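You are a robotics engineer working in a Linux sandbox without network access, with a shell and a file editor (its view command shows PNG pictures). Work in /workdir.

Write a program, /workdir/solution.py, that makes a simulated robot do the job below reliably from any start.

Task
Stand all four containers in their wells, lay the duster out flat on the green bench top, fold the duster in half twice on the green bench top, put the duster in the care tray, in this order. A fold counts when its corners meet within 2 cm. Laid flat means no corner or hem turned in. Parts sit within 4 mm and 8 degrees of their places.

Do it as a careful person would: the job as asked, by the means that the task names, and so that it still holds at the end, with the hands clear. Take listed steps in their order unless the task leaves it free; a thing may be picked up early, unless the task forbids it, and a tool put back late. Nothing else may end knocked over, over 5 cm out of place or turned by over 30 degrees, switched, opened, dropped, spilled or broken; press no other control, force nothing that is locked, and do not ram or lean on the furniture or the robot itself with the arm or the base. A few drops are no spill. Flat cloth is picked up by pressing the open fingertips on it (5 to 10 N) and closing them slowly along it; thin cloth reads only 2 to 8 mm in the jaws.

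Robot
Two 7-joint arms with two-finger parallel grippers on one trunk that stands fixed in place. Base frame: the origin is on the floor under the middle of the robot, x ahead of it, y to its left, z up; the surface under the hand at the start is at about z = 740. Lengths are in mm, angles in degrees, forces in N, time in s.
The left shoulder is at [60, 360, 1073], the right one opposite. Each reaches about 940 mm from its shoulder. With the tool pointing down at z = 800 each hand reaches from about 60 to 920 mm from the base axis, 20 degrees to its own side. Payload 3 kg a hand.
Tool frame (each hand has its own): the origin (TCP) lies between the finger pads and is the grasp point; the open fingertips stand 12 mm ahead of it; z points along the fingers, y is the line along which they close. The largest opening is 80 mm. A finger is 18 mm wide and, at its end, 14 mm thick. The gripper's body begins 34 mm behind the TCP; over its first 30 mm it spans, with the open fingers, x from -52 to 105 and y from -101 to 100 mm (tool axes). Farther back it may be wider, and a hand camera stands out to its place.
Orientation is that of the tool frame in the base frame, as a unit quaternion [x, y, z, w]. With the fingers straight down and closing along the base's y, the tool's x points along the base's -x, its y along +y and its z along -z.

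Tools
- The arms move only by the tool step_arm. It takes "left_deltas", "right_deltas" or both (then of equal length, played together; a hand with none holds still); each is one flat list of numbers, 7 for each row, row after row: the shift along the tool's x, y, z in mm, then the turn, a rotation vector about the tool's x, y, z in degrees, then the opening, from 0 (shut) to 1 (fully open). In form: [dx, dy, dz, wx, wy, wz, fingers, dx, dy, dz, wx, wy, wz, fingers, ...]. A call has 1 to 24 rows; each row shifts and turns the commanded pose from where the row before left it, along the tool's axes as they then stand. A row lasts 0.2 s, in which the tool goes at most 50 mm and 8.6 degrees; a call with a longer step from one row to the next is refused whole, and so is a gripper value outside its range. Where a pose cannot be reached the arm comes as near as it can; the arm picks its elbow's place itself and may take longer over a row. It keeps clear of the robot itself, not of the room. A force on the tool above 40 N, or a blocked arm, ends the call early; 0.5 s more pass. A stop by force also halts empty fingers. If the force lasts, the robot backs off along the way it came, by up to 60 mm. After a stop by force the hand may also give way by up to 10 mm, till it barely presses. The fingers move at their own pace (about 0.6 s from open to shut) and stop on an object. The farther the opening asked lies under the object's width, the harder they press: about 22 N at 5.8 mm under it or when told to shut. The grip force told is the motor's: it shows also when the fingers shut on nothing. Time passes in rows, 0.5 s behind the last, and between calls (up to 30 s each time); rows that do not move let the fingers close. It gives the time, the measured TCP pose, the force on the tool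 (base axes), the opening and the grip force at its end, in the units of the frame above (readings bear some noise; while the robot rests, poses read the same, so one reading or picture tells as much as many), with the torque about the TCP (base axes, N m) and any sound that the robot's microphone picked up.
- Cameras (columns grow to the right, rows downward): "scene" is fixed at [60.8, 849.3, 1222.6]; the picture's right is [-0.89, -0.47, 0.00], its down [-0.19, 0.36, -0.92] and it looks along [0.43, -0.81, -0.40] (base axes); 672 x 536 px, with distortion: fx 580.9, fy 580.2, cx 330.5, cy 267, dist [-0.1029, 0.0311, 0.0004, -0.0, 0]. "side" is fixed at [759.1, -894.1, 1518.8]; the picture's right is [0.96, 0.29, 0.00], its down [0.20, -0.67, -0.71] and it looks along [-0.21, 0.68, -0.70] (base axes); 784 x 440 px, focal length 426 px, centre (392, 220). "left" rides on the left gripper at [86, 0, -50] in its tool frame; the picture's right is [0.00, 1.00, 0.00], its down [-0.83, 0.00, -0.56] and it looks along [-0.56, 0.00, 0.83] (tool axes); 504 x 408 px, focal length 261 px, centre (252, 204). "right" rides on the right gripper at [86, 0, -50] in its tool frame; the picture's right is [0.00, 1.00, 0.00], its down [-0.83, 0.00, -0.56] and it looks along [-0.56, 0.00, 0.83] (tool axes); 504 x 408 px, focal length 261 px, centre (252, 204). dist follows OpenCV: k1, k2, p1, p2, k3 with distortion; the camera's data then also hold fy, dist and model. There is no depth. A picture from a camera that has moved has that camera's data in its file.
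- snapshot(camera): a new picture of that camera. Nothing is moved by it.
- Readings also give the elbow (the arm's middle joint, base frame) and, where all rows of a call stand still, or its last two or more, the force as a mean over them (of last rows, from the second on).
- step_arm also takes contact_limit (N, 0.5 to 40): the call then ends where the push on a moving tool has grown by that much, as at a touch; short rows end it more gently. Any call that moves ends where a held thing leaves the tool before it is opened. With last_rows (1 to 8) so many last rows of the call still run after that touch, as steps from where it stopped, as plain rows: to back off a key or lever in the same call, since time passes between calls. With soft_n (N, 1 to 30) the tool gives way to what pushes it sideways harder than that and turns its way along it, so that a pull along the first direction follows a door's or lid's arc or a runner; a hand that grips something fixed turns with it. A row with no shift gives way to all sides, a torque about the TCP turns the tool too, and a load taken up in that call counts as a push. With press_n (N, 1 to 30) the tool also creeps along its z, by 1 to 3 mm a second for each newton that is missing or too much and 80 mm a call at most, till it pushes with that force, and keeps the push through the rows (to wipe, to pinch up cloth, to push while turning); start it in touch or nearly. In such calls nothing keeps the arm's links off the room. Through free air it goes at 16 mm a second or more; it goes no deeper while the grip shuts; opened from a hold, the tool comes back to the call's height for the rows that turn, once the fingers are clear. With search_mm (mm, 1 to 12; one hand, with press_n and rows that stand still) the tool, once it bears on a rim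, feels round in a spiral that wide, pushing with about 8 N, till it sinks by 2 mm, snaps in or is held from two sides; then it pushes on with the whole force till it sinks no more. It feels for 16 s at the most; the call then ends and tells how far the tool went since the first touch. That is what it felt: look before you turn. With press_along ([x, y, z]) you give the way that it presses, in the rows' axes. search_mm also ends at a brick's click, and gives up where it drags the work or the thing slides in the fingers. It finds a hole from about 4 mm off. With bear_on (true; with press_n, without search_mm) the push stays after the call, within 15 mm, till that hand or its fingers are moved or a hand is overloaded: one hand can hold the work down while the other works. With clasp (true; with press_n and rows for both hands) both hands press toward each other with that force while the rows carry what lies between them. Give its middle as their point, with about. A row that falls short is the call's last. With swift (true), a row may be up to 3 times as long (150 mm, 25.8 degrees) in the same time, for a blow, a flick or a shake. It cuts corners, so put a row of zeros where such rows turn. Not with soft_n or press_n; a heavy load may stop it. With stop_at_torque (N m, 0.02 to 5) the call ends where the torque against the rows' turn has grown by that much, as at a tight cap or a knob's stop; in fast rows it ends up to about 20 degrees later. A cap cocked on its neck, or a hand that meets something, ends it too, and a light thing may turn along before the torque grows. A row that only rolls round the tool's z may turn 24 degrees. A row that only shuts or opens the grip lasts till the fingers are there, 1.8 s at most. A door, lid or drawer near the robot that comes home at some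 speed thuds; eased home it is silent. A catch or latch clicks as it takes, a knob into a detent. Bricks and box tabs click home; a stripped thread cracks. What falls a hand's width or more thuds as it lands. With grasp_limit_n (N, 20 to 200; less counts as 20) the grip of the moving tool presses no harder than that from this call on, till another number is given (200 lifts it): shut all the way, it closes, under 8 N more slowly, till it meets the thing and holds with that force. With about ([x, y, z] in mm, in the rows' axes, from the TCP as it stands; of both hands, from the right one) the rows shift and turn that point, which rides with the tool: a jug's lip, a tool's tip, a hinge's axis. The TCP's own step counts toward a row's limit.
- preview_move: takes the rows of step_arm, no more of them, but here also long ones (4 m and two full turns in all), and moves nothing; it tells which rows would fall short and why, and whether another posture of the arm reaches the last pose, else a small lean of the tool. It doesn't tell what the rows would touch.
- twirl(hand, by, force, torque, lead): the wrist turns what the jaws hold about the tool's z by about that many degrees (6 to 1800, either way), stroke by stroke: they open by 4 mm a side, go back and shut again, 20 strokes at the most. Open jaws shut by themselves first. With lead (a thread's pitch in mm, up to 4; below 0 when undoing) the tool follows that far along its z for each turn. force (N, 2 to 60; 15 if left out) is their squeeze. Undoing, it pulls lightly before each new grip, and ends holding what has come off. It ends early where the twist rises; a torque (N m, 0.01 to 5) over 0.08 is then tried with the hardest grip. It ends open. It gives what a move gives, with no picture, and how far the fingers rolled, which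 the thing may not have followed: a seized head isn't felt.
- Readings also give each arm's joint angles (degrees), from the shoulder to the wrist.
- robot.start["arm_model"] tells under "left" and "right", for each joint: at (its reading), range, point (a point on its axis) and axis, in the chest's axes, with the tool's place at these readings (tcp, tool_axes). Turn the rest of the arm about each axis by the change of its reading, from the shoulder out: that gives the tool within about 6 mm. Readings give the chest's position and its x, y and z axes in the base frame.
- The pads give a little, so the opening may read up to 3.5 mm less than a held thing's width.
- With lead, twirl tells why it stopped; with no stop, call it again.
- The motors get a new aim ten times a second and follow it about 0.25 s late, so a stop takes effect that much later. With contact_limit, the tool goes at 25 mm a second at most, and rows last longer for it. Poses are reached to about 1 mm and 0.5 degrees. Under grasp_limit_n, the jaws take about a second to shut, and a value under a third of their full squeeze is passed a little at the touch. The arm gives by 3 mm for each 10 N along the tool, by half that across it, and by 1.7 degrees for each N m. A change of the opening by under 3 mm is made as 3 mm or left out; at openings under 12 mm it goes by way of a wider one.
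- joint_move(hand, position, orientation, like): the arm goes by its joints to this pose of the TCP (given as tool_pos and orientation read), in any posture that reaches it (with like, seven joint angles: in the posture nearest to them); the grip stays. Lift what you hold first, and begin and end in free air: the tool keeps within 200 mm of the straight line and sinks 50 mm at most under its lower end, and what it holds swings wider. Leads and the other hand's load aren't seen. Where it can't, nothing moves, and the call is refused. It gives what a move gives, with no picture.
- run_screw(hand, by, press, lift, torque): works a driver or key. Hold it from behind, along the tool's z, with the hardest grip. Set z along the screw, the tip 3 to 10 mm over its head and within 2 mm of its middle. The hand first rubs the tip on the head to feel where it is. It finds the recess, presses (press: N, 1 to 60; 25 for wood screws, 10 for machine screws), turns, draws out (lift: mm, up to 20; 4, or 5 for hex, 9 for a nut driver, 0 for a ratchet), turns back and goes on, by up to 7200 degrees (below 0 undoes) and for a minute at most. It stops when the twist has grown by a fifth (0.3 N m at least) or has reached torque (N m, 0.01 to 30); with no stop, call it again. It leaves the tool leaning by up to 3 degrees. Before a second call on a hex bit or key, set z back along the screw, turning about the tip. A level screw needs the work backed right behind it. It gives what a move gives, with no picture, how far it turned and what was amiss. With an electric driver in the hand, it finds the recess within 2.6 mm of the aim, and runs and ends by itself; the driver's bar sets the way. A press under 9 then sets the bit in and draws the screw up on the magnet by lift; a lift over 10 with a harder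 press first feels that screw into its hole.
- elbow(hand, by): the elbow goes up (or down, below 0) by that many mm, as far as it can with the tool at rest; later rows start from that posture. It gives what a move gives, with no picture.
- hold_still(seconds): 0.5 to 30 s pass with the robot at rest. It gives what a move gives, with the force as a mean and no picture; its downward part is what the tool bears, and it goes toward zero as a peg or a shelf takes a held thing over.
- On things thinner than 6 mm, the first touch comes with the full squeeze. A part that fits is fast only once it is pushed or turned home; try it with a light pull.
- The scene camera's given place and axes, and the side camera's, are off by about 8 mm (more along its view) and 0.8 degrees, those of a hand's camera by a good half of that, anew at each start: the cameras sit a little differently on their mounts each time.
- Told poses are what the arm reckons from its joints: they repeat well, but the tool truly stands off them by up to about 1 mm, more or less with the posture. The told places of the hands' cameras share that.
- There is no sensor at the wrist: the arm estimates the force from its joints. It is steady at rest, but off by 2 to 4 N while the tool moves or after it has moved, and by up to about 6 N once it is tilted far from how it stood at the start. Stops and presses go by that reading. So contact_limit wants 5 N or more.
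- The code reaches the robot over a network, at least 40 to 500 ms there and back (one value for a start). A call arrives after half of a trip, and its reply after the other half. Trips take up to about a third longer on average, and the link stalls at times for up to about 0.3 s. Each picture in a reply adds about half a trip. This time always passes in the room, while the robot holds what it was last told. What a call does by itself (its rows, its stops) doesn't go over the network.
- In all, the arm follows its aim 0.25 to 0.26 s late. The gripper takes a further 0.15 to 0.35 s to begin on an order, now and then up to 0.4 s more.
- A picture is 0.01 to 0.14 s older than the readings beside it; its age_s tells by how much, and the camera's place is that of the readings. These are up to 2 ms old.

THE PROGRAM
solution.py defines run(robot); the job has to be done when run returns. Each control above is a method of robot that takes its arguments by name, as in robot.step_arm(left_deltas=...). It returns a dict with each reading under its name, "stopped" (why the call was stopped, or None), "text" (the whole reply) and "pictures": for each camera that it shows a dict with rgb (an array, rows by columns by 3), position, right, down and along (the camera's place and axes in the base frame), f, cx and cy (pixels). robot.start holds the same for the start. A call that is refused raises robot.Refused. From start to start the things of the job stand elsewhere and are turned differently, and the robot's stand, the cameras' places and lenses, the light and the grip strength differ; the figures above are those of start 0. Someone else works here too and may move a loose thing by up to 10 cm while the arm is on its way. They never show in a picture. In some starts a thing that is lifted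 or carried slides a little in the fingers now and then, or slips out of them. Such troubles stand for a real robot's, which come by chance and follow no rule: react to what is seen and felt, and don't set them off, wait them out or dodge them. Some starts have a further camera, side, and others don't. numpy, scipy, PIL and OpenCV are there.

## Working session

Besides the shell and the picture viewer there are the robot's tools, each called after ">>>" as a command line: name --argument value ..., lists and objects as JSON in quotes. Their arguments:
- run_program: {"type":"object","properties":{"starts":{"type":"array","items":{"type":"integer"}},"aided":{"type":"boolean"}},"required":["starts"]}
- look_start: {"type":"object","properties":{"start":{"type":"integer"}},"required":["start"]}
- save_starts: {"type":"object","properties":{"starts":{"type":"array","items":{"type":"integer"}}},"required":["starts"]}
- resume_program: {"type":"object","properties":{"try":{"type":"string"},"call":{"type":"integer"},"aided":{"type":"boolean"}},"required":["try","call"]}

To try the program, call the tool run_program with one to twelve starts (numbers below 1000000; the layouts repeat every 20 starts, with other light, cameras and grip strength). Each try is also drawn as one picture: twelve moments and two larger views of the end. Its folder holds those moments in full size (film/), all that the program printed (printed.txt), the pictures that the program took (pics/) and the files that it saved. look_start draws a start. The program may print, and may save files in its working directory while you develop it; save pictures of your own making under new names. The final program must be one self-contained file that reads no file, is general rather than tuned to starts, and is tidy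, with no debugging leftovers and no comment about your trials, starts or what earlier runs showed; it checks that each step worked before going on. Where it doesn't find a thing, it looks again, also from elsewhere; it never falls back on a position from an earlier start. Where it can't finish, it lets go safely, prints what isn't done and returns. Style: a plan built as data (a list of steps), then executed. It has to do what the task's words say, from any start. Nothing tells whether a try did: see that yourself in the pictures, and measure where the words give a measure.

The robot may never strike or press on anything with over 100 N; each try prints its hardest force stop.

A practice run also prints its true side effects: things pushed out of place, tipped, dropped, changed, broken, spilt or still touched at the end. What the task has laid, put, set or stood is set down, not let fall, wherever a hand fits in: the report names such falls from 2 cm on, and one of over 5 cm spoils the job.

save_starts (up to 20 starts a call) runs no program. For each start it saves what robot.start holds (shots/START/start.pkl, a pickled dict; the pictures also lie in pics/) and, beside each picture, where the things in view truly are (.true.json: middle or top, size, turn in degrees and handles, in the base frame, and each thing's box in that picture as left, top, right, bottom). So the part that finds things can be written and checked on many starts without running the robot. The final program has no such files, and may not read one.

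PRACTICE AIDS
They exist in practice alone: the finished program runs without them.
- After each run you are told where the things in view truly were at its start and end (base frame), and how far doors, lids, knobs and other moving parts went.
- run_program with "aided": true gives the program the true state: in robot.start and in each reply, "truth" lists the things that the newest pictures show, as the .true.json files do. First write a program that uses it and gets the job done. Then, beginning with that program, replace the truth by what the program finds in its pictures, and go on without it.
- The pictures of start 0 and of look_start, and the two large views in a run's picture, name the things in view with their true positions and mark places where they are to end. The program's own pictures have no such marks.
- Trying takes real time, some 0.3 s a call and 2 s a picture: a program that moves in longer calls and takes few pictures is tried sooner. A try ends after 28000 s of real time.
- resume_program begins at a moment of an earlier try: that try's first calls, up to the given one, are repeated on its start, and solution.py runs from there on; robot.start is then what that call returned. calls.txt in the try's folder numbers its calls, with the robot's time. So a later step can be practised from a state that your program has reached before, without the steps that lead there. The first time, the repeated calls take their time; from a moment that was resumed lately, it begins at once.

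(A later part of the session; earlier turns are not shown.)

```bash
cd /workdir; wc -l src/*; cat src/a_head* src/b_view*
```

```text
  146 src/a_head.py
  112 src/b_view.py
  213 src/c_things.py
  166 src/d_cloth.py
  156 src/e_arms.py
  164 src/f_bench.py
  272 src/g_containers.py
  411 src/h_duster.py
   41 src/i_plan.py
 1681 total
"""Stand the containers in their wells, then flatten the duster, fold it twice and lay it in the tray.

Lengths are in mm and angles in degrees, in the base frame unless a name says otherwise.
"""
from collections import Counter
from contextlib import suppress
from dataclasses import dataclass, replace
from functools import partial
from itertools import permutations, product
from typing import Callable

import cv2
import numpy as np
from scipy.ndimage import gaussian_filter1d, map_coordinates, minimum_filter1d
from scipy.optimize import least_squares, minimize
from scipy.spatial.transform import Rotation

HANDS = ("left", "right")
SIDE = {"left": 1, "right": -1}
OTHER = {"left": "right", "right": "left"}
SHOULDER = {hand: np.array([60.0, 360.0 * SIDE[hand], 1073.0]) for hand in HANDS}
CAMERA_ON_TOOL = np.array([86.0, 0.0, -50.0])
FINGERTIP = 12.0
FULL_OPENING = 80.0
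WRIST = 228.0                                   # from the TCP back to the wrist
WRIST_REACH = 795.0
YAW_MIDDLE = {"left": -65, "right": 55}         # each hand can turn about 160 degrees either way from here
PARKED_JOINTS = (0, -35, -15, 150, -10, 62, -70)
FINGER_ROW = 272                                # below this row the fingers stand in a hand camera's picture
BODY = np.array([[-52.0, -101.0, -150.0], [105.0, 101.0, -34.0]])      # a box round the gripper's body, in tool axes
UP = np.array([0.0, 0.0, 1.0])

BENCH_Z = 740.0
TRAVEL_Z = BENCH_Z + 150                        # the empty fingers clear everything on the bench
CARRY_Z = BENCH_Z + 122                         # so does a container's foot
HOVER = 110.0
FOOT = 28.0                                     # so much of a held container shows below the fingers
SURVEY_VIEWS = ((150, 1160, 0), (40, 1000, 0), (190, 1000, 90), (60, 1160, 125), (300, 1160, -75), (40, 1000, -75))
CLOTH_SIDE = 316.0
PINCH_OPENING = 64.0
HANGING_Z = 1350.0
HANGS_FROM_CORNER = 335.0                       # the duster hangs this long only from a single corner
SCOOP_TILT = 20.0
STRIP_OVERHANG = 17.0
PACKET_OVERHANG = 20.0

# The tray in its own frame: x runs from the open bed to the block with the wells.
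TRAY_HALF = np.array([150.0, 120.0])
TRAY_CORNERS = TRAY_HALF * [[1, 1], [1, -1], [-1, -1], [-1, 1]]
TRAY_TOP = BENCH_Z + 28
TRAY_FLOOR = BENCH_Z + 8
TRAY_BED = np.array([-31.0, 0.0])
TRAY_BED_HALF = 110.0


@dataclass(frozen=True)
class Container:
    name: str
    parts: tuple        # (bottom height, top height, bottom radius, top radius, colour), from the foot up
    colour: str         # the colour that gives it away
    grip_height: float
    lying_grip: tuple   # to stand it up: the hand's pitch, and the grip's distance from its foot and height over the bench
    well: tuple         # x, y and radius of its well in the tray's frame

    @property
    def radius(self):
        return max(part[2] for part in self.parts)

    @property
    def height(self):
        return self.parts[-1][1]

    def slice(self, low, high):
        """The piece of it between these heights."""
        return replace(self, parts=tuple((max(part[0], low), min(part[1], high), *part[2:])
                                         for part in self.parts if part[0] < high and part[1] > low))


CONTAINERS = (
    Container("wax stick", ((0, 62, 12, 12, "green"),), "green", 42, (-46, 55, 19), (115, -90.3, 13.2)),
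    Container("grease tub", ((0, 50, 15, 15, "red"), (50, 60, 15, 15, "grey")), "red", 42, (-49, 51, 22.5), (115, -37.6, 16.2)),
    Container("polish pot", ((0, 21, 22.5, 22.5, "grey"), (21, 53, 23, 23, "blue")), "blue", 38, (-55, 42, 29), (115, 24.5, 24.2)),
    Container("oil bottle", ((0, 23, 16.5, 16.5, "yellow"), (23, 50, 16.5, 16.5, "grey"), (50, 60, 16.5, 16.5, "yellow"),
                             (60, 72, 16.5, 8, "yellow"), (72, 85, 8.3, 8.3, "red"), (85, 100, 3, 2, "red")),
              "red", 84, (-48, 56, 22), (115, 86.9, 17.7)),
)


class Setback(Exception):
    """A step did not go as it should and is to be tried again."""


class Unfolded(Setback):
    """The duster has lost its shape and has to be laid flat anew."""


# ---------------------------------------------------------------- geometry

def norm(v):
    return np.linalg.norm(v, axis=-1)


def unit(v):
    return v / np.maximum(norm(v), 1e-9)[..., None]


def heading(v):
    return np.degrees(np.arctan2(v[1], v[0]))


def towards(angle):
    return np.array([np.cos(np.radians(angle)), np.sin(np.radians(angle))])


def across(v):
    return np.stack([-v[..., 1], v[..., 0]], -1)


def wrap(angle, middle=0.0, period=360.0):
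    return (angle - middle + period / 2) % period - period / 2 + middle


def at(xy, z):
    xy = np.asarray(xy, float)[..., :2]
    return np.concatenate([xy, np.broadcast_to(np.asarray(z, float), xy.shape[:-1])[..., None]], -1)


def turn(axis, angle):
    return Rotation.from_euler(axis, angle, degrees=True)


def attitude(yaw=0.0, pitch=0.0):
    """Fingers down; at yaw 0 the camera is on the robot's side; pitch swings the fingers away from the camera."""
    return turn("z", yaw) * turn("y", 180 - pitch)


def fit_line(points):
    """A point on the line through most of the points, its direction, and which points lie on it."""
    ends = np.random.default_rng(0).integers(len(points), size=(60, 2))
    ends = ends[ends[:, 0] != ends[:, 1]]
    normals = across(unit(points[ends[:, 0]] - points[ends[:, 1]]))
    near = abs(np.einsum("kpi,ki->kp", points[None] - points[ends[:, :1]], normals)) < 1.5
    on_line = near[near.sum(1).argmax()]
    middle = points[on_line].mean(0)
    return middle, np.linalg.svd(points[on_line] - middle, full_matrices=False)[2][0], on_line


# ---------------------------------------------------------------- pictures

class View:
    """A hand camera's picture, its pose corrected for how the camera sits on its mount, and its colours."""

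    def __init__(self, picture, mount, bench_tint=None):
        self.rgb = np.asarray(picture["rgb"], np.float32)
        self.focal = picture["f"]
        self.centre = np.array([picture["cx"], picture["cy"]])
        self.told_place = np.array(picture["position"], float)
        self.told_axes = np.array([picture["right"], picture["down"], picture["along"]], float).T
        self.seat(mount)
        self.sort_colours(bench_tint)

    def seat(self, mount):
        self.place = self.told_place + self.told_axes @ mount[:3]
        self.axes = self.told_axes @ Rotation.from_rotvec(mount[3:], degrees=True).as_matrix()

    def sort_colours(self, tint):
        """Colours are judged against the bench's own, which takes out exposure and cast."""
        logs = np.log(cv2.GaussianBlur(self.rgb, (0, 0), 0.8) + 6)
        chroma = logs[..., ::2] - logs[..., 1:2]
        sample = chroma[::3, ::3].reshape(-1, 2)
        if tint is None:
            tint = np.median(sample[sample[:, 0] < np.percentile(sample[:, 0], 15)], 0)
        for _ in range(3):
            alike = norm(sample - tint) < 0.06
            if alike.mean() > 0.05:
                tint = np.median(sample[alike], 0)
        self.tint = tint
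        u, v = np.moveaxis(chroma - tint, -1, 0)
        bench = np.hypot(u, v) < 0.07
        yellow = (v < -0.11) & (u > 0.02) & (u < 0.25 - 0.25 * v)
        red = (u > 0.5) & (v > -0.25 * u)
        self.masks = {
            "bench": bench, "yellow": yellow, "red": red,
            "wood": (u > 0.24) & (v < 0.03) & ~yellow & ~red,
            "blue": (v > 0.24) & (u < 0.12),
            "green": (u < -0.1) & (v < -0.06),
            "grey": (np.hypot(u - 0.13, v - 0.09) < 0.12) & ~bench,
        }

    def project(self, points):
        local = (np.asarray(points, float) - self.place) @ self.axes
        return self.centre + self.focal * local[..., :2] / np.maximum(local[..., 2:], 1e-3)

    def rays(self, pixels):
        return at((np.asarray(pixels, float) - self.centre) / self.focal, 1.0) @ self.axes.T

    def on_plane(self, pixels, z):
        rays = self.rays(pixels)
        return (self.place + rays * (z - self.place[2]) / np.minimum(rays[..., 2:], -1e-3))[..., :2]

    def shows(self, pixels, margin=3):
        height, width = self.rgb.shape[:2]
        return (abs(pixels[..., 0] - width / 2) < width / 2 - margin) & (abs(pixels[..., 1] - height / 2) < height / 2 - margin)

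    @staticmethod
    def sample(image, pixels):
        where = [pixels[..., 1] - 0.5, pixels[..., 0] - 0.5]
        if image.ndim == 2:
            return map_coordinates(image.astype(np.float32), where, order=1, mode="nearest")
        return np.stack([map_coordinates(image[..., k], where, order=1, mode="nearest") for k in range(3)], -1)

    def find_edges(self, pixels, outward, reach, inside=None, outside=None):
        """Slide each pixel along its normal to the strongest edge; gives the new pixels and the edges' strength.

        With masks given, only edges count that have those colours on their inner and outer side.
        """
        steps = np.arange(-reach - 3, reach + 3.01, 0.5)
        probes = pixels[:, None] + outward[:, None] * steps[:, None]
        slope = norm(gaussian_filter1d(self.sample(self.rgb, probes), 1.6, axis=1, order=1)) * 2
        score = slope[:, 6:-6].copy()
        if inside is not None:
            score *= self.sample(inside, probes[:, :-12]) > 0.5
        if outside is not None:
            score *= self.sample(outside, probes[:, 12:]) > 0.5
        rows, best = np.arange(len(pixels)), score.argmax(1) + 6
        low, peak, high = (slope[rows, best + k] for k in (-1, 0, 1))
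        shift = steps[best] + 0.25 * (low - high) / np.minimum(low - 2 * peak + high, -1e-6)
        found = pixels + outward * shift[:, None]
        valid = (peak >= np.maximum(low, high)) & self.shows(found)
        return found, score.max(1) * valid


def bench_pixels(view):
    """The bench top's points in this picture."""
    mask = cv2.morphologyEx(view.masks["bench"].astype(np.uint8), cv2.MORPH_OPEN, np.ones((5, 5), np.uint8))
    count, labels, stats, _ = cv2.connectedComponentsWithStats(mask)
    rows, columns = np.nonzero(np.isin(labels, [k for k in range(1, count) if stats[k, 4] > 4000]))
    return view.on_plane(np.stack([columns, rows], -1) + 0.5, BENCH_Z)


def bench_edge(view, outward, position):
    """Two pixels far apart on the bench's edge that faces outward, sought near position; None if too little shows."""
    outward = np.array(outward, float)
    line = at(abs(outward) * position + np.outer(np.arange(-1100, 1100, 4), across(outward)), BENCH_Z)
    pixels = view.project(line)
    normals = across(unit(view.project(line + at(across(outward), 0)) - pixels))
    normals *= np.sign(np.sum(normals * (view.project(line + at(outward, 0)) - pixels), -1))[:, None]
    seen = view.shows(pixels)
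    if seen.sum() < 20 or (view.place - line[0])[:2] @ outward > 0:
        return None
    found, strength = view.find_edges(pixels[seen], normals[seen], 18, view.masks["bench"], ~view.masks["bench"])
    found = found[strength > 4]
    if len(found) < 20:
        return None
    middle, direction, on_line = fit_line(found)
    span = np.percentile((found[on_line] - middle) @ direction, [5, 95])
    return middle + np.outer(span, direction) if on_line.sum() >= 20 and np.ptp(span) > 90 else None
```

```bash
cd /workdir; cat src/c_things* src/d_cloth*
```

```text
# ---------------------------------------------------------------- finding the tray and the containers

def snap_to_edges(view, outline, start, sigma, reaches, find_edges):
    """Adjust a model's values until its outline(values) -> (points, outward points) lies on the picture's edges.

    Gives the values, the outline's pixels, and which of these lie on an edge.
    """
    values = np.array(start, float)
    for reach in reaches:
        points, outer = outline(values)
        pixels = view.project(points)
        normals = unit(view.project(outer) - pixels)
        found, strength = find_edges(pixels, normals, reach)
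        used = view.shows(pixels) & (strength > 3)

        def gaps(trial):
            return np.sum((view.project(outline(trial, values)[0]) - found) * normals, -1)

        fit = least_squares(lambda trial: np.r_[gaps(trial)[used] / 0.5, (trial - start) / sigma], values, loss="cauchy", x_scale=sigma)
        on_edge, values = used & (abs(gaps(fit.x)) < 1), fit.x
    return values, pixels, on_edge


@dataclass
class Tray:
    middle: np.ndarray
    angle: float
    lift: float = 0.0       # how much higher than it is the tray seems in the picture it was fitted to

    def spot(self, local):
        local = np.asarray(local, float)
        return self.middle + local[..., :1] * towards(self.angle) + local[..., 1:2] * towards(self.angle + 90)

    def local(self, xy):
        offset = np.asarray(xy, float)[..., :2] - self.middle
        return np.stack([offset @ towards(self.angle), offset @ towards(self.angle + 90)], -1)

    def distance(self, xy):
        return norm(np.maximum(abs(self.local(xy)) - TRAY_HALF, 0))


def rough_tray(view, area, angles):
    """The best match of the tray's shape with the wood seen inside area = (x0, y0, x1, y1)."""
    pitch = 3.0
    xs, ys = np.arange(area[0], area[2], pitch), np.arange(area[1], area[3], pitch)
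    pixels = view.project(at(np.stack(np.meshgrid(xs, ys, indexing="ij"), -1), TRAY_TOP - 6))
    wood, bench = (view.sample(view.masks[name], pixels) * view.shows(pixels) for name in ("wood", "bench"))
    offsets = np.stack(np.meshgrid(*[np.arange(-70, 71) * pitch] * 2, indexing="ij"), -1)
    best = (-np.inf, None)
    for angle in angles:
        gap = Tray(np.zeros(2), angle).distance(offsets)
        inner, band = (gap == 0).astype(np.float32), ((gap > 0) & (gap < 20)).astype(np.float32)
        score = cv2.filter2D(wood - bench, -1, inner - band, borderType=cv2.BORDER_CONSTANT) / (inner + band).sum()
        i, j = np.unravel_index(score.argmax(), score.shape)
        if score[i, j] > best[0]:
            best = (score[i, j], Tray(np.array([xs[i], ys[j]]), angle))
    return best[1] if best[0] > 0.3 else None


def fit_tray(view, guess, free_wells):
    """The tray's pose from its silhouette and the rims of its empty wells, and how much of those was seen."""
    eye = guess.local(view.place)
    ring = np.stack([towards(a) for a in range(0, 360, 8)])
    local = [np.array(well[:2]) + well[2] * ring for well in free_wells]
    outward, heights = [ring] * len(local), [np.full(len(ring), TRAY_TOP)] * len(local)
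    for normal in np.array([[1, 0], [-1, 0], [0, 1], [0, -1]]):
        side = (normal + np.outer(np.linspace(-0.9, 0.9, 25), across(normal))) * TRAY_HALF
        local.append(side)
        outward.append(np.tile(normal, (len(side), 1)))
        heights.append(np.full(len(side), BENCH_Z if (eye - side[0]) @ normal > 0 else TRAY_TOP))
    local, outward, heights = map(np.concatenate, (local, outward, heights))

    def outline(values, _=None):
        tray = Tray(values[:2], values[2])
        return at(tray.spot(local), heights + values[3]), at(tray.spot(local + outward), heights + values[3])

    def find_edges(pixels, normals, reach):
        rims, wood = len(free_wells) * len(ring), view.masks["wood"]
        return map(np.concatenate, zip(view.find_edges(pixels[:rims], normals[:rims], reach),
                                       view.find_edges(pixels[rims:], normals[rims:], reach, wood, ~wood)))

    start, sigma = np.r_[guess.middle, guess.angle, 0], np.array([10, 10, 3, ((view.place[2] - TRAY_TOP) / 240) ** 2])
    values, pixels, on_edge = snap_to_edges(view, outline, start, sigma, (10, 6, 3, 2), find_edges)
    bare = cv2.dilate((view.masks["wood"] | view.masks["bench"]).astype(np.uint8), np.ones((5, 5), np.uint8))
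    unhidden = view.shows(pixels) & (view.sample(bare, pixels) > 0.5)
    return Tray(values[:2], values[2], values[3]), on_edge.sum() / max(unhidden.sum(), 50)


def fit_mount(views, front, end, tray):
    """How a camera sits on its mount, from how its views disagree about the bench's edges and the tray.

    Gives the mount and where this camera then sees the front edge and the left end.
    """
    edges, trays = [], []
    for view in views:
        for axis, outward, position in ((0, (-1, 0), front), (1, (0, 1), end)):
            pixels = bench_edge(view, outward, position)
            if pixels is not None:
                edges.append((view, axis, pixels))
        if view.shows(view.project(at(tray.spot(TRAY_CORNERS * 0.6), TRAY_TOP))).all():
            seen, share = fit_tray(view, tray, [container.well for container in CONTAINERS])
            if share > 0.6:
                trays.append((view, view.project(at(seen.spot(TRAY_CORNERS), TRAY_TOP + seen.lift))))
    if sum(axis == 0 for _, axis, _ in edges) < 4:
        raise Setback("the bench's front edge was not seen often enough")
    start = np.r_[np.zeros(6), front, end, tray.middle, tray.angle]

    def misfit(values):
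        for view in views:
            view.seat(values[:6])
        errors = [view.on_plane(pixels, BENCH_Z)[:, axis] - values[6 + axis] for view, axis, pixels in edges]
        errors += [(view.on_plane(pixels, TRAY_TOP) - Tray(values[8:10], values[10]).spot(TRAY_CORNERS)).ravel() / 1.5
                   for view, pixels in trays]
        return np.r_[np.concatenate(errors) / 0.6, (values - start) / [4, 4, 5, 0.5, 0.5, 0.5, 30, 30, 30, 30, 10]]

    values = least_squares(misfit, start, loss="soft_l1", f_scale=2).x
    return values[:6], values[6], values[7]


def rings(foot, axis, heights, radii, count=36):
    """Circles about a container's axis, and the outward direction at each of their points."""
    first = unit(np.cross(axis, [0.6, 0.64, 0.48]))
    angles = np.linspace(0, 2 * np.pi, count, endpoint=False)[:, None]
    spokes = np.cos(angles) * first + np.sin(angles) * np.cross(axis, first)
    return foot + np.asarray(heights, float)[:, None, None] * axis + np.asarray(radii, float)[:, None, None] * spokes, spokes


def surface(container, foot, axis):
    return np.vstack([rings(foot, axis, np.linspace(*part[:2], 4), np.linspace(*part[2:4], 4), 16)[0].reshape(-1, 3)
                      for part in container.parts])


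def colour_match(view, container, foot, axis):
    """How well the picture's colours agree with the container in this pose: 1 at best, about 0 on bare bench."""
    parts = sorted(container.parts, key=lambda part: part[0] * np.sign((view.place - foot) @ axis))
    hulls = [view.project(rings(foot, axis, part[:2], part[2:4], 16)[0].reshape(-1, 3)) for part in parts]
    low, high = (np.clip(bound, 0, view.rgb.shape[1::-1]).astype(int)
                 for bound in (np.min(hulls, (0, 1)) - 5, np.max(hulls, (0, 1)) + 6))
    if (high - low).min() < 8:
        return 0.0
    drawing = np.zeros((high - low)[::-1], np.uint8)
    for number, hull in enumerate(hulls, 1):
        cv2.fillConvexPoly(drawing, cv2.convexHull(((hull - low - 0.5) * 8).astype(np.int32)), number, shift=3)
    window = np.s_[low[1]:high[1], low[0]:high[0]]
    hits = sum(view.masks[part[4]][window][drawing == number].sum() for number, part in enumerate(parts, 1))
    fringe = (cv2.dilate(drawing, np.ones((7, 7), np.uint8)) > 0) & (drawing == 0)
    spill = view.masks[container.colour][window][fringe].sum()
    return (hits - spill) / max(cv2.contourArea(cv2.convexHull(np.concatenate(hulls).astype(np.float32))), (drawing > 0).sum(), 1)


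def fit_container(view, container, pose, start, sigma, up_to=np.inf):
    """Fit the values of pose(values) -> (foot, axis): by colours first, then by the silhouette of its round body."""
    start, sigma, shape = np.array(start, float), np.array(sigma, float), container.slice(0, up_to)
    simplex = np.vstack([start, start + np.diag(sigma / 2)])
    rough = minimize(lambda values: -colour_match(view, shape, *pose(values)), start, method="Nelder-Mead",
                     options={"initial_simplex": simplex, "xatol": 0.5, "fatol": 0.01, "maxfev": 90})
    if -rough.fun < 0.4:
        return rough.x, -rough.fun
    top = max(part[1] for part in shape.parts if part[3] > container.radius - 1)
    heights = np.linspace(0, top, 16)

    def outline(values, seen_at=None):
        foot, axis = pose(values if seen_at is None else seen_at)
        points, spokes = rings(foot, axis, heights, [container.radius] * len(heights), 72)
        facing = np.sum((view.place - points[0]) * spokes, -1) > 0
        keep = np.zeros(points.shape[:2], bool)
        keep[:, facing != np.roll(facing, 1)] = True
        keep[0, facing] = True
        keep[-1, ~facing] = top == container.height
        points, spokes = rings(*pose(values), heights, [container.radius] * len(heights), 72)
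        return points[keep], (points + spokes)[keep]

    return snap_to_edges(view, outline, rough.x, sigma, (3, 2), view.find_edges)[0], -rough.fun


@dataclass
class Sighting:
    foot: np.ndarray
    axis: np.ndarray
    match: float

    @property
    def stands(self):
        return self.axis[2] > 0.9


def find_container(view, container, floor=BENCH_Z):
    """Where the container stands or lies on the bench in this picture, if it is there."""
    count, _, stats, middles = cv2.connectedComponentsWithStats(view.masks[container.colour].astype(np.uint8))
    blobs = [k for k in np.argsort(-stats[:, 4]) if k and stats[k, 4] >= 12][:4]
    marked = max((part for part in container.parts if part[4] == container.colour), key=lambda part: part[2])
    level = (marked[0] + marked[1]) / 2

    def standing(values):
        return at(values, floor), UP

    def lying(values):
        axis = at(towards(values[2]), 0)
        return at(values, floor + container.radius) - level * axis, axis

    sightings = []
    for pixel in middles[blobs] + 0.5:
        values, match = fit_container(view, container, standing, view.on_plane(pixel, floor + level), [8, 8])
        sightings.append(Sighting(*standing(values), match))
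        if match < 0.85:
            xy = view.on_plane(pixel, floor + container.radius)
            angle = max(range(0, 360, 20), key=lambda a: colour_match(view, container, *lying([*xy, a])))
            values, match = fit_container(view, container, lying, [*xy, angle], [8, 8, 20])
            sightings.append(Sighting(*lying(values), match - 0.08))
    best = max(sightings, key=lambda sighting: sighting.match, default=None)
    return best if best and best.match > 0.5 else None


# ---------------------------------------------------------------- finding the duster

@dataclass
class Box:
    """A rectangle-like outline; its corners run anticlockwise from the one behind and to the right of its heading."""
    corners: np.ndarray
    stray: float            # how far the outline strays from the four straight sides
    blunt: float            # how far the outline stays from the corners

    @property
    def middle(self):
        return self.corners.mean(0)

    @property
    def angle(self):
        a, b, c, d = self.corners
        return heading(b + c - a - d - across(c + d - a - b))

    @property
    def lengths(self):
        return norm(self.corners[[1, 2]] - self.corners[[0, 3]])

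    @property
    def widths(self):
        return norm(self.corners[[3, 2]] - self.corners[[0, 1]])

    def measures(self, length, width, slack):
        return abs(self.lengths - length).max() < slack and abs(self.widths - width).max() < slack


class Cloth:
    """The duster's outline on the bench, anticlockwise in steps of 2 mm."""

    def __init__(self, view, z=BENCH_Z + 2):
        mask = cv2.morphologyEx(view.masks["yellow"].astype(np.uint8), cv2.MORPH_OPEN, np.ones((3, 3), np.uint8))
        contours = cv2.findContours(mask, cv2.RETR_EXTERNAL, cv2.CHAIN_APPROX_NONE)[0]
        contour = max(contours, key=cv2.contourArea, default=None)
        if contour is None or cv2.contourArea(contour) < 1500:
            raise Setback("the duster is not in sight")
        pixels = gaussian_filter1d(contour[:, 0] + 0.5, 1.0, axis=0, mode="wrap")
        self.whole = view.shows(pixels, 4).all() and pixels[:, 1].max() < FINGER_ROW
        normals = unit(across(np.roll(pixels, -2, 0) - np.roll(pixels, 2, 0)))
        found, strength = view.find_edges(pixels, normals, 2)
        pixels = gaussian_filter1d(np.where(strength[:, None] > 4, found, pixels), 1.0, axis=0, mode="wrap")
        points = view.on_plane(np.vstack([pixels, pixels[:1]]), z)
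        run = np.r_[0, np.cumsum(norm(np.diff(points, axis=0)))]
        self.outline = np.stack([np.interp(np.arange(0, run[-1], 2), run, points[:, k]) for k in (0, 1)], -1)
        moments = cv2.moments(self.outline.astype(np.float32))
        self.area = moments["m00"]
        self.middle = np.array([moments["m10"], moments["m01"]]) / self.area
        if cv2.contourArea(self.outline.astype(np.float32), True) < 0:
            self.outline = self.outline[::-1]

    def depth(self, points):
        """How far inside the outline the points lie."""
        corner = self.outline.min(0) - 2
        drawing = np.zeros(np.ptp(self.outline, axis=0).astype(int)[::-1] + 5, np.uint8)
        cv2.fillPoly(drawing, [np.round(self.outline - corner).astype(np.int32)], 1)
        return View.sample(cv2.distanceTransform(drawing, cv2.DIST_L2, 5), points - corner + 0.5) - 0.5

    def farthest(self, scores):
        return self.outline[np.argmax(scores)]

    def pinches(self, wish, ridge, within):
        """The pinch (spot, ridge) nearest to wish that has cloth under both fingertips, in a list; empty if there is none."""
        spots = wish + np.stack(np.meshgrid(*[np.arange(-within, within + 1, 2)] * 2), -1).reshape(-1, 2)
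        finger = across(ridge) * (PINCH_OPENING / 2 + 2)
        spots = spots[self.depth(np.stack([spots - finger, spots, spots + finger])).min(0) >= 5]
        return [(spot, ridge) for spot in spots[np.argsort(norm(spots - wish))[:1]]]

    def tip_pinches(self, tip):
        """Pinches near this tip of the outline, the nearest first."""
        inward = heading(self.outline[norm(self.outline - tip) < 60].mean(0) - tip)
        pinches = [(norm(pinch[0] - tip) + abs(skew) / 8, pinch) for skew in (0, 25, -25, 45, -45, 70, -70, 90)
                   for pinch in self.pinches(tip + towards(inward) * 20, towards(inward + skew), 50)]
        return [pinch for _, pinch in sorted(pinches, key=lambda item: item[0])]

    def angles(self, arm):
        """The inner angle at each point of the outline, between the points so many mm before and after it."""
        before, after = (np.roll(self.outline, k * arm // 2, 0) - self.outline for k in (1, -1))
        return (heading(before.T) - heading(after.T)) % 360

    def corners(self):
        sharpness = self.angles(16) + self.angles(40)
        return np.nonzero((sharpness < 250) & (sharpness == minimum_filter1d(sharpness, 31, mode="wrap")))[0]

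    def skew(self):
        """How far the outline is from a square corner at each of its points."""
        return abs(self.angles(24) - 90) / 2 + abs(self.angles(60) - 90) / 2

    def straight_run(self, start, way):
        """The points from this one on, anticlockwise (way 1) or clockwise (-1), for as long as the outline runs straight."""
        arc = np.roll(self.outline, -start, 0)[np.arange(min(200, len(self.outline) // 2)) * way]
        for count in range(len(arc), 10, -1):
            chord, last = arc[count - 1] - arc[0], unit(arc[count - 1] - arc[count - 9])
            if abs((arc[:count] - arc[0]) @ across(unit(chord))).max() < 2 + norm(chord) / 28 and last @ unit(chord) > 0.9:
                break
        return arc[:count]

    def hems(self):
        """Straight hems as pairs of ends, the best first: whole ones between square corners, then long stretches from one."""
        skew, hems = self.skew(), []
        square = [corner for corner in self.corners() if skew[corner] < 25]
        for first, second in permutations(square, 2):
            arc = np.roll(self.outline, -first, 0)[:(second - first) % len(self.outline) + 1]
            chord = arc[-1] - arc[0]
            bow = abs((arc - arc[0]) @ across(unit(chord))).max()
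            if -22 < norm(chord) - CLOTH_SIDE < 12 and bow < 18:
                hems.append((abs(norm(chord) - CLOTH_SIDE + 3) + bow + max(skew[first], skew[second]), arc[0], arc[-1]))
        for corner, way in product(square, (1, -1)):
            arc = self.straight_run(corner, way)
            length = norm(arc[-1] - arc[0])
            if 215 < length < CLOTH_SIDE + 12 and skew[corner] < 18:
                hems.append((30 + skew[corner] + abs(CLOTH_SIDE - length) / 3, arc[0], arc[-1]))
        return [hem[1:] for hem in sorted(hems, key=lambda hem: hem[0]) if hem[0] < min(hem[0] for hem in hems) + 12]

    def box(self, near_angle):
        """The four straight sides that fit the outline, headed as nearly along near_angle as they allow."""
        rough = cv2.boxPoints(cv2.minAreaRect(self.outline.astype(np.float32))).astype(float)
        angle = wrap(heading(rough[1] - rough[0]), near_angle, 90)
        normals = np.stack([towards(angle + 90 * k) for k in (-1, 0, 1, 2)])
        gaps = (rough @ normals.T).max(0) - self.outline @ normals.T
        lines, stray = [], 0.0
        for side in range(4):
            points = self.outline[(gaps.argmin(1) == side) & (gaps[:, side - 1] > 15) & (gaps[:, side - 3] > 15)]
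            if len(points) < 5:
                return Box(rough, np.inf, np.inf)
            middle = points.mean(0)
            normal = np.linalg.svd(points - middle, full_matrices=False)[2][1]
            lines.append(np.r_[normal, middle @ normal])
            stray = max(stray, abs((points - middle) @ normal).max())
        pairs = [np.array([lines[side - 1], lines[side]]) for side in range(4)]
        corners = np.array([np.linalg.lstsq(pair[:, :2], pair[:, 2], rcond=None)[0] for pair in pairs])
        return Box(corners, stray, max(norm(self.outline - corner).min() for corner in corners))

    def lies_flat(self):
        box = self.box(0)
        return box.measures(CLOTH_SIDE, CLOTH_SIDE, 9) and box.stray < 9 and box.blunt < 8



def carve(views, middle, half, pitch):
    """The points of a grid that lie within the duster's silhouette in every one of these pictures."""
    points = middle + np.stack(np.meshgrid(*[np.arange(-extent, extent + 1, pitch) for extent in half]), -1).reshape(-1, 3)
    for view in views:
        mask = cv2.morphologyEx(view.masks["yellow"].astype(np.uint8), cv2.MORPH_OPEN, np.ones((2, 2), np.uint8))
        count, labels, stats, _ = cv2.connectedComponentsWithStats(mask)
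        largest = max(range(1, count), key=lambda k: stats[k, 4], default=-1)
        silhouette = cv2.dilate((labels == largest).astype(np.uint8), np.ones((3, 3), np.uint8))
        points = points[view.shows(view.project(points))]
        columns, rows = view.project(points).astype(int).T
        points = points[silhouette[rows, columns] > 0]
    if len(points) < 100:
        raise Setback("the hanging duster is not in sight")
    return points


def lowest(points):
    bottom = points[points[:, 2].argmin()]
    return points[(points[:, 2] < bottom[2] + 3) & (norm(points - bottom) < 20)].mean(0)


def layer(points, z):
    gaps = abs(points[:, 2] - z)
    return points[gaps < gaps.min() + 3]
```

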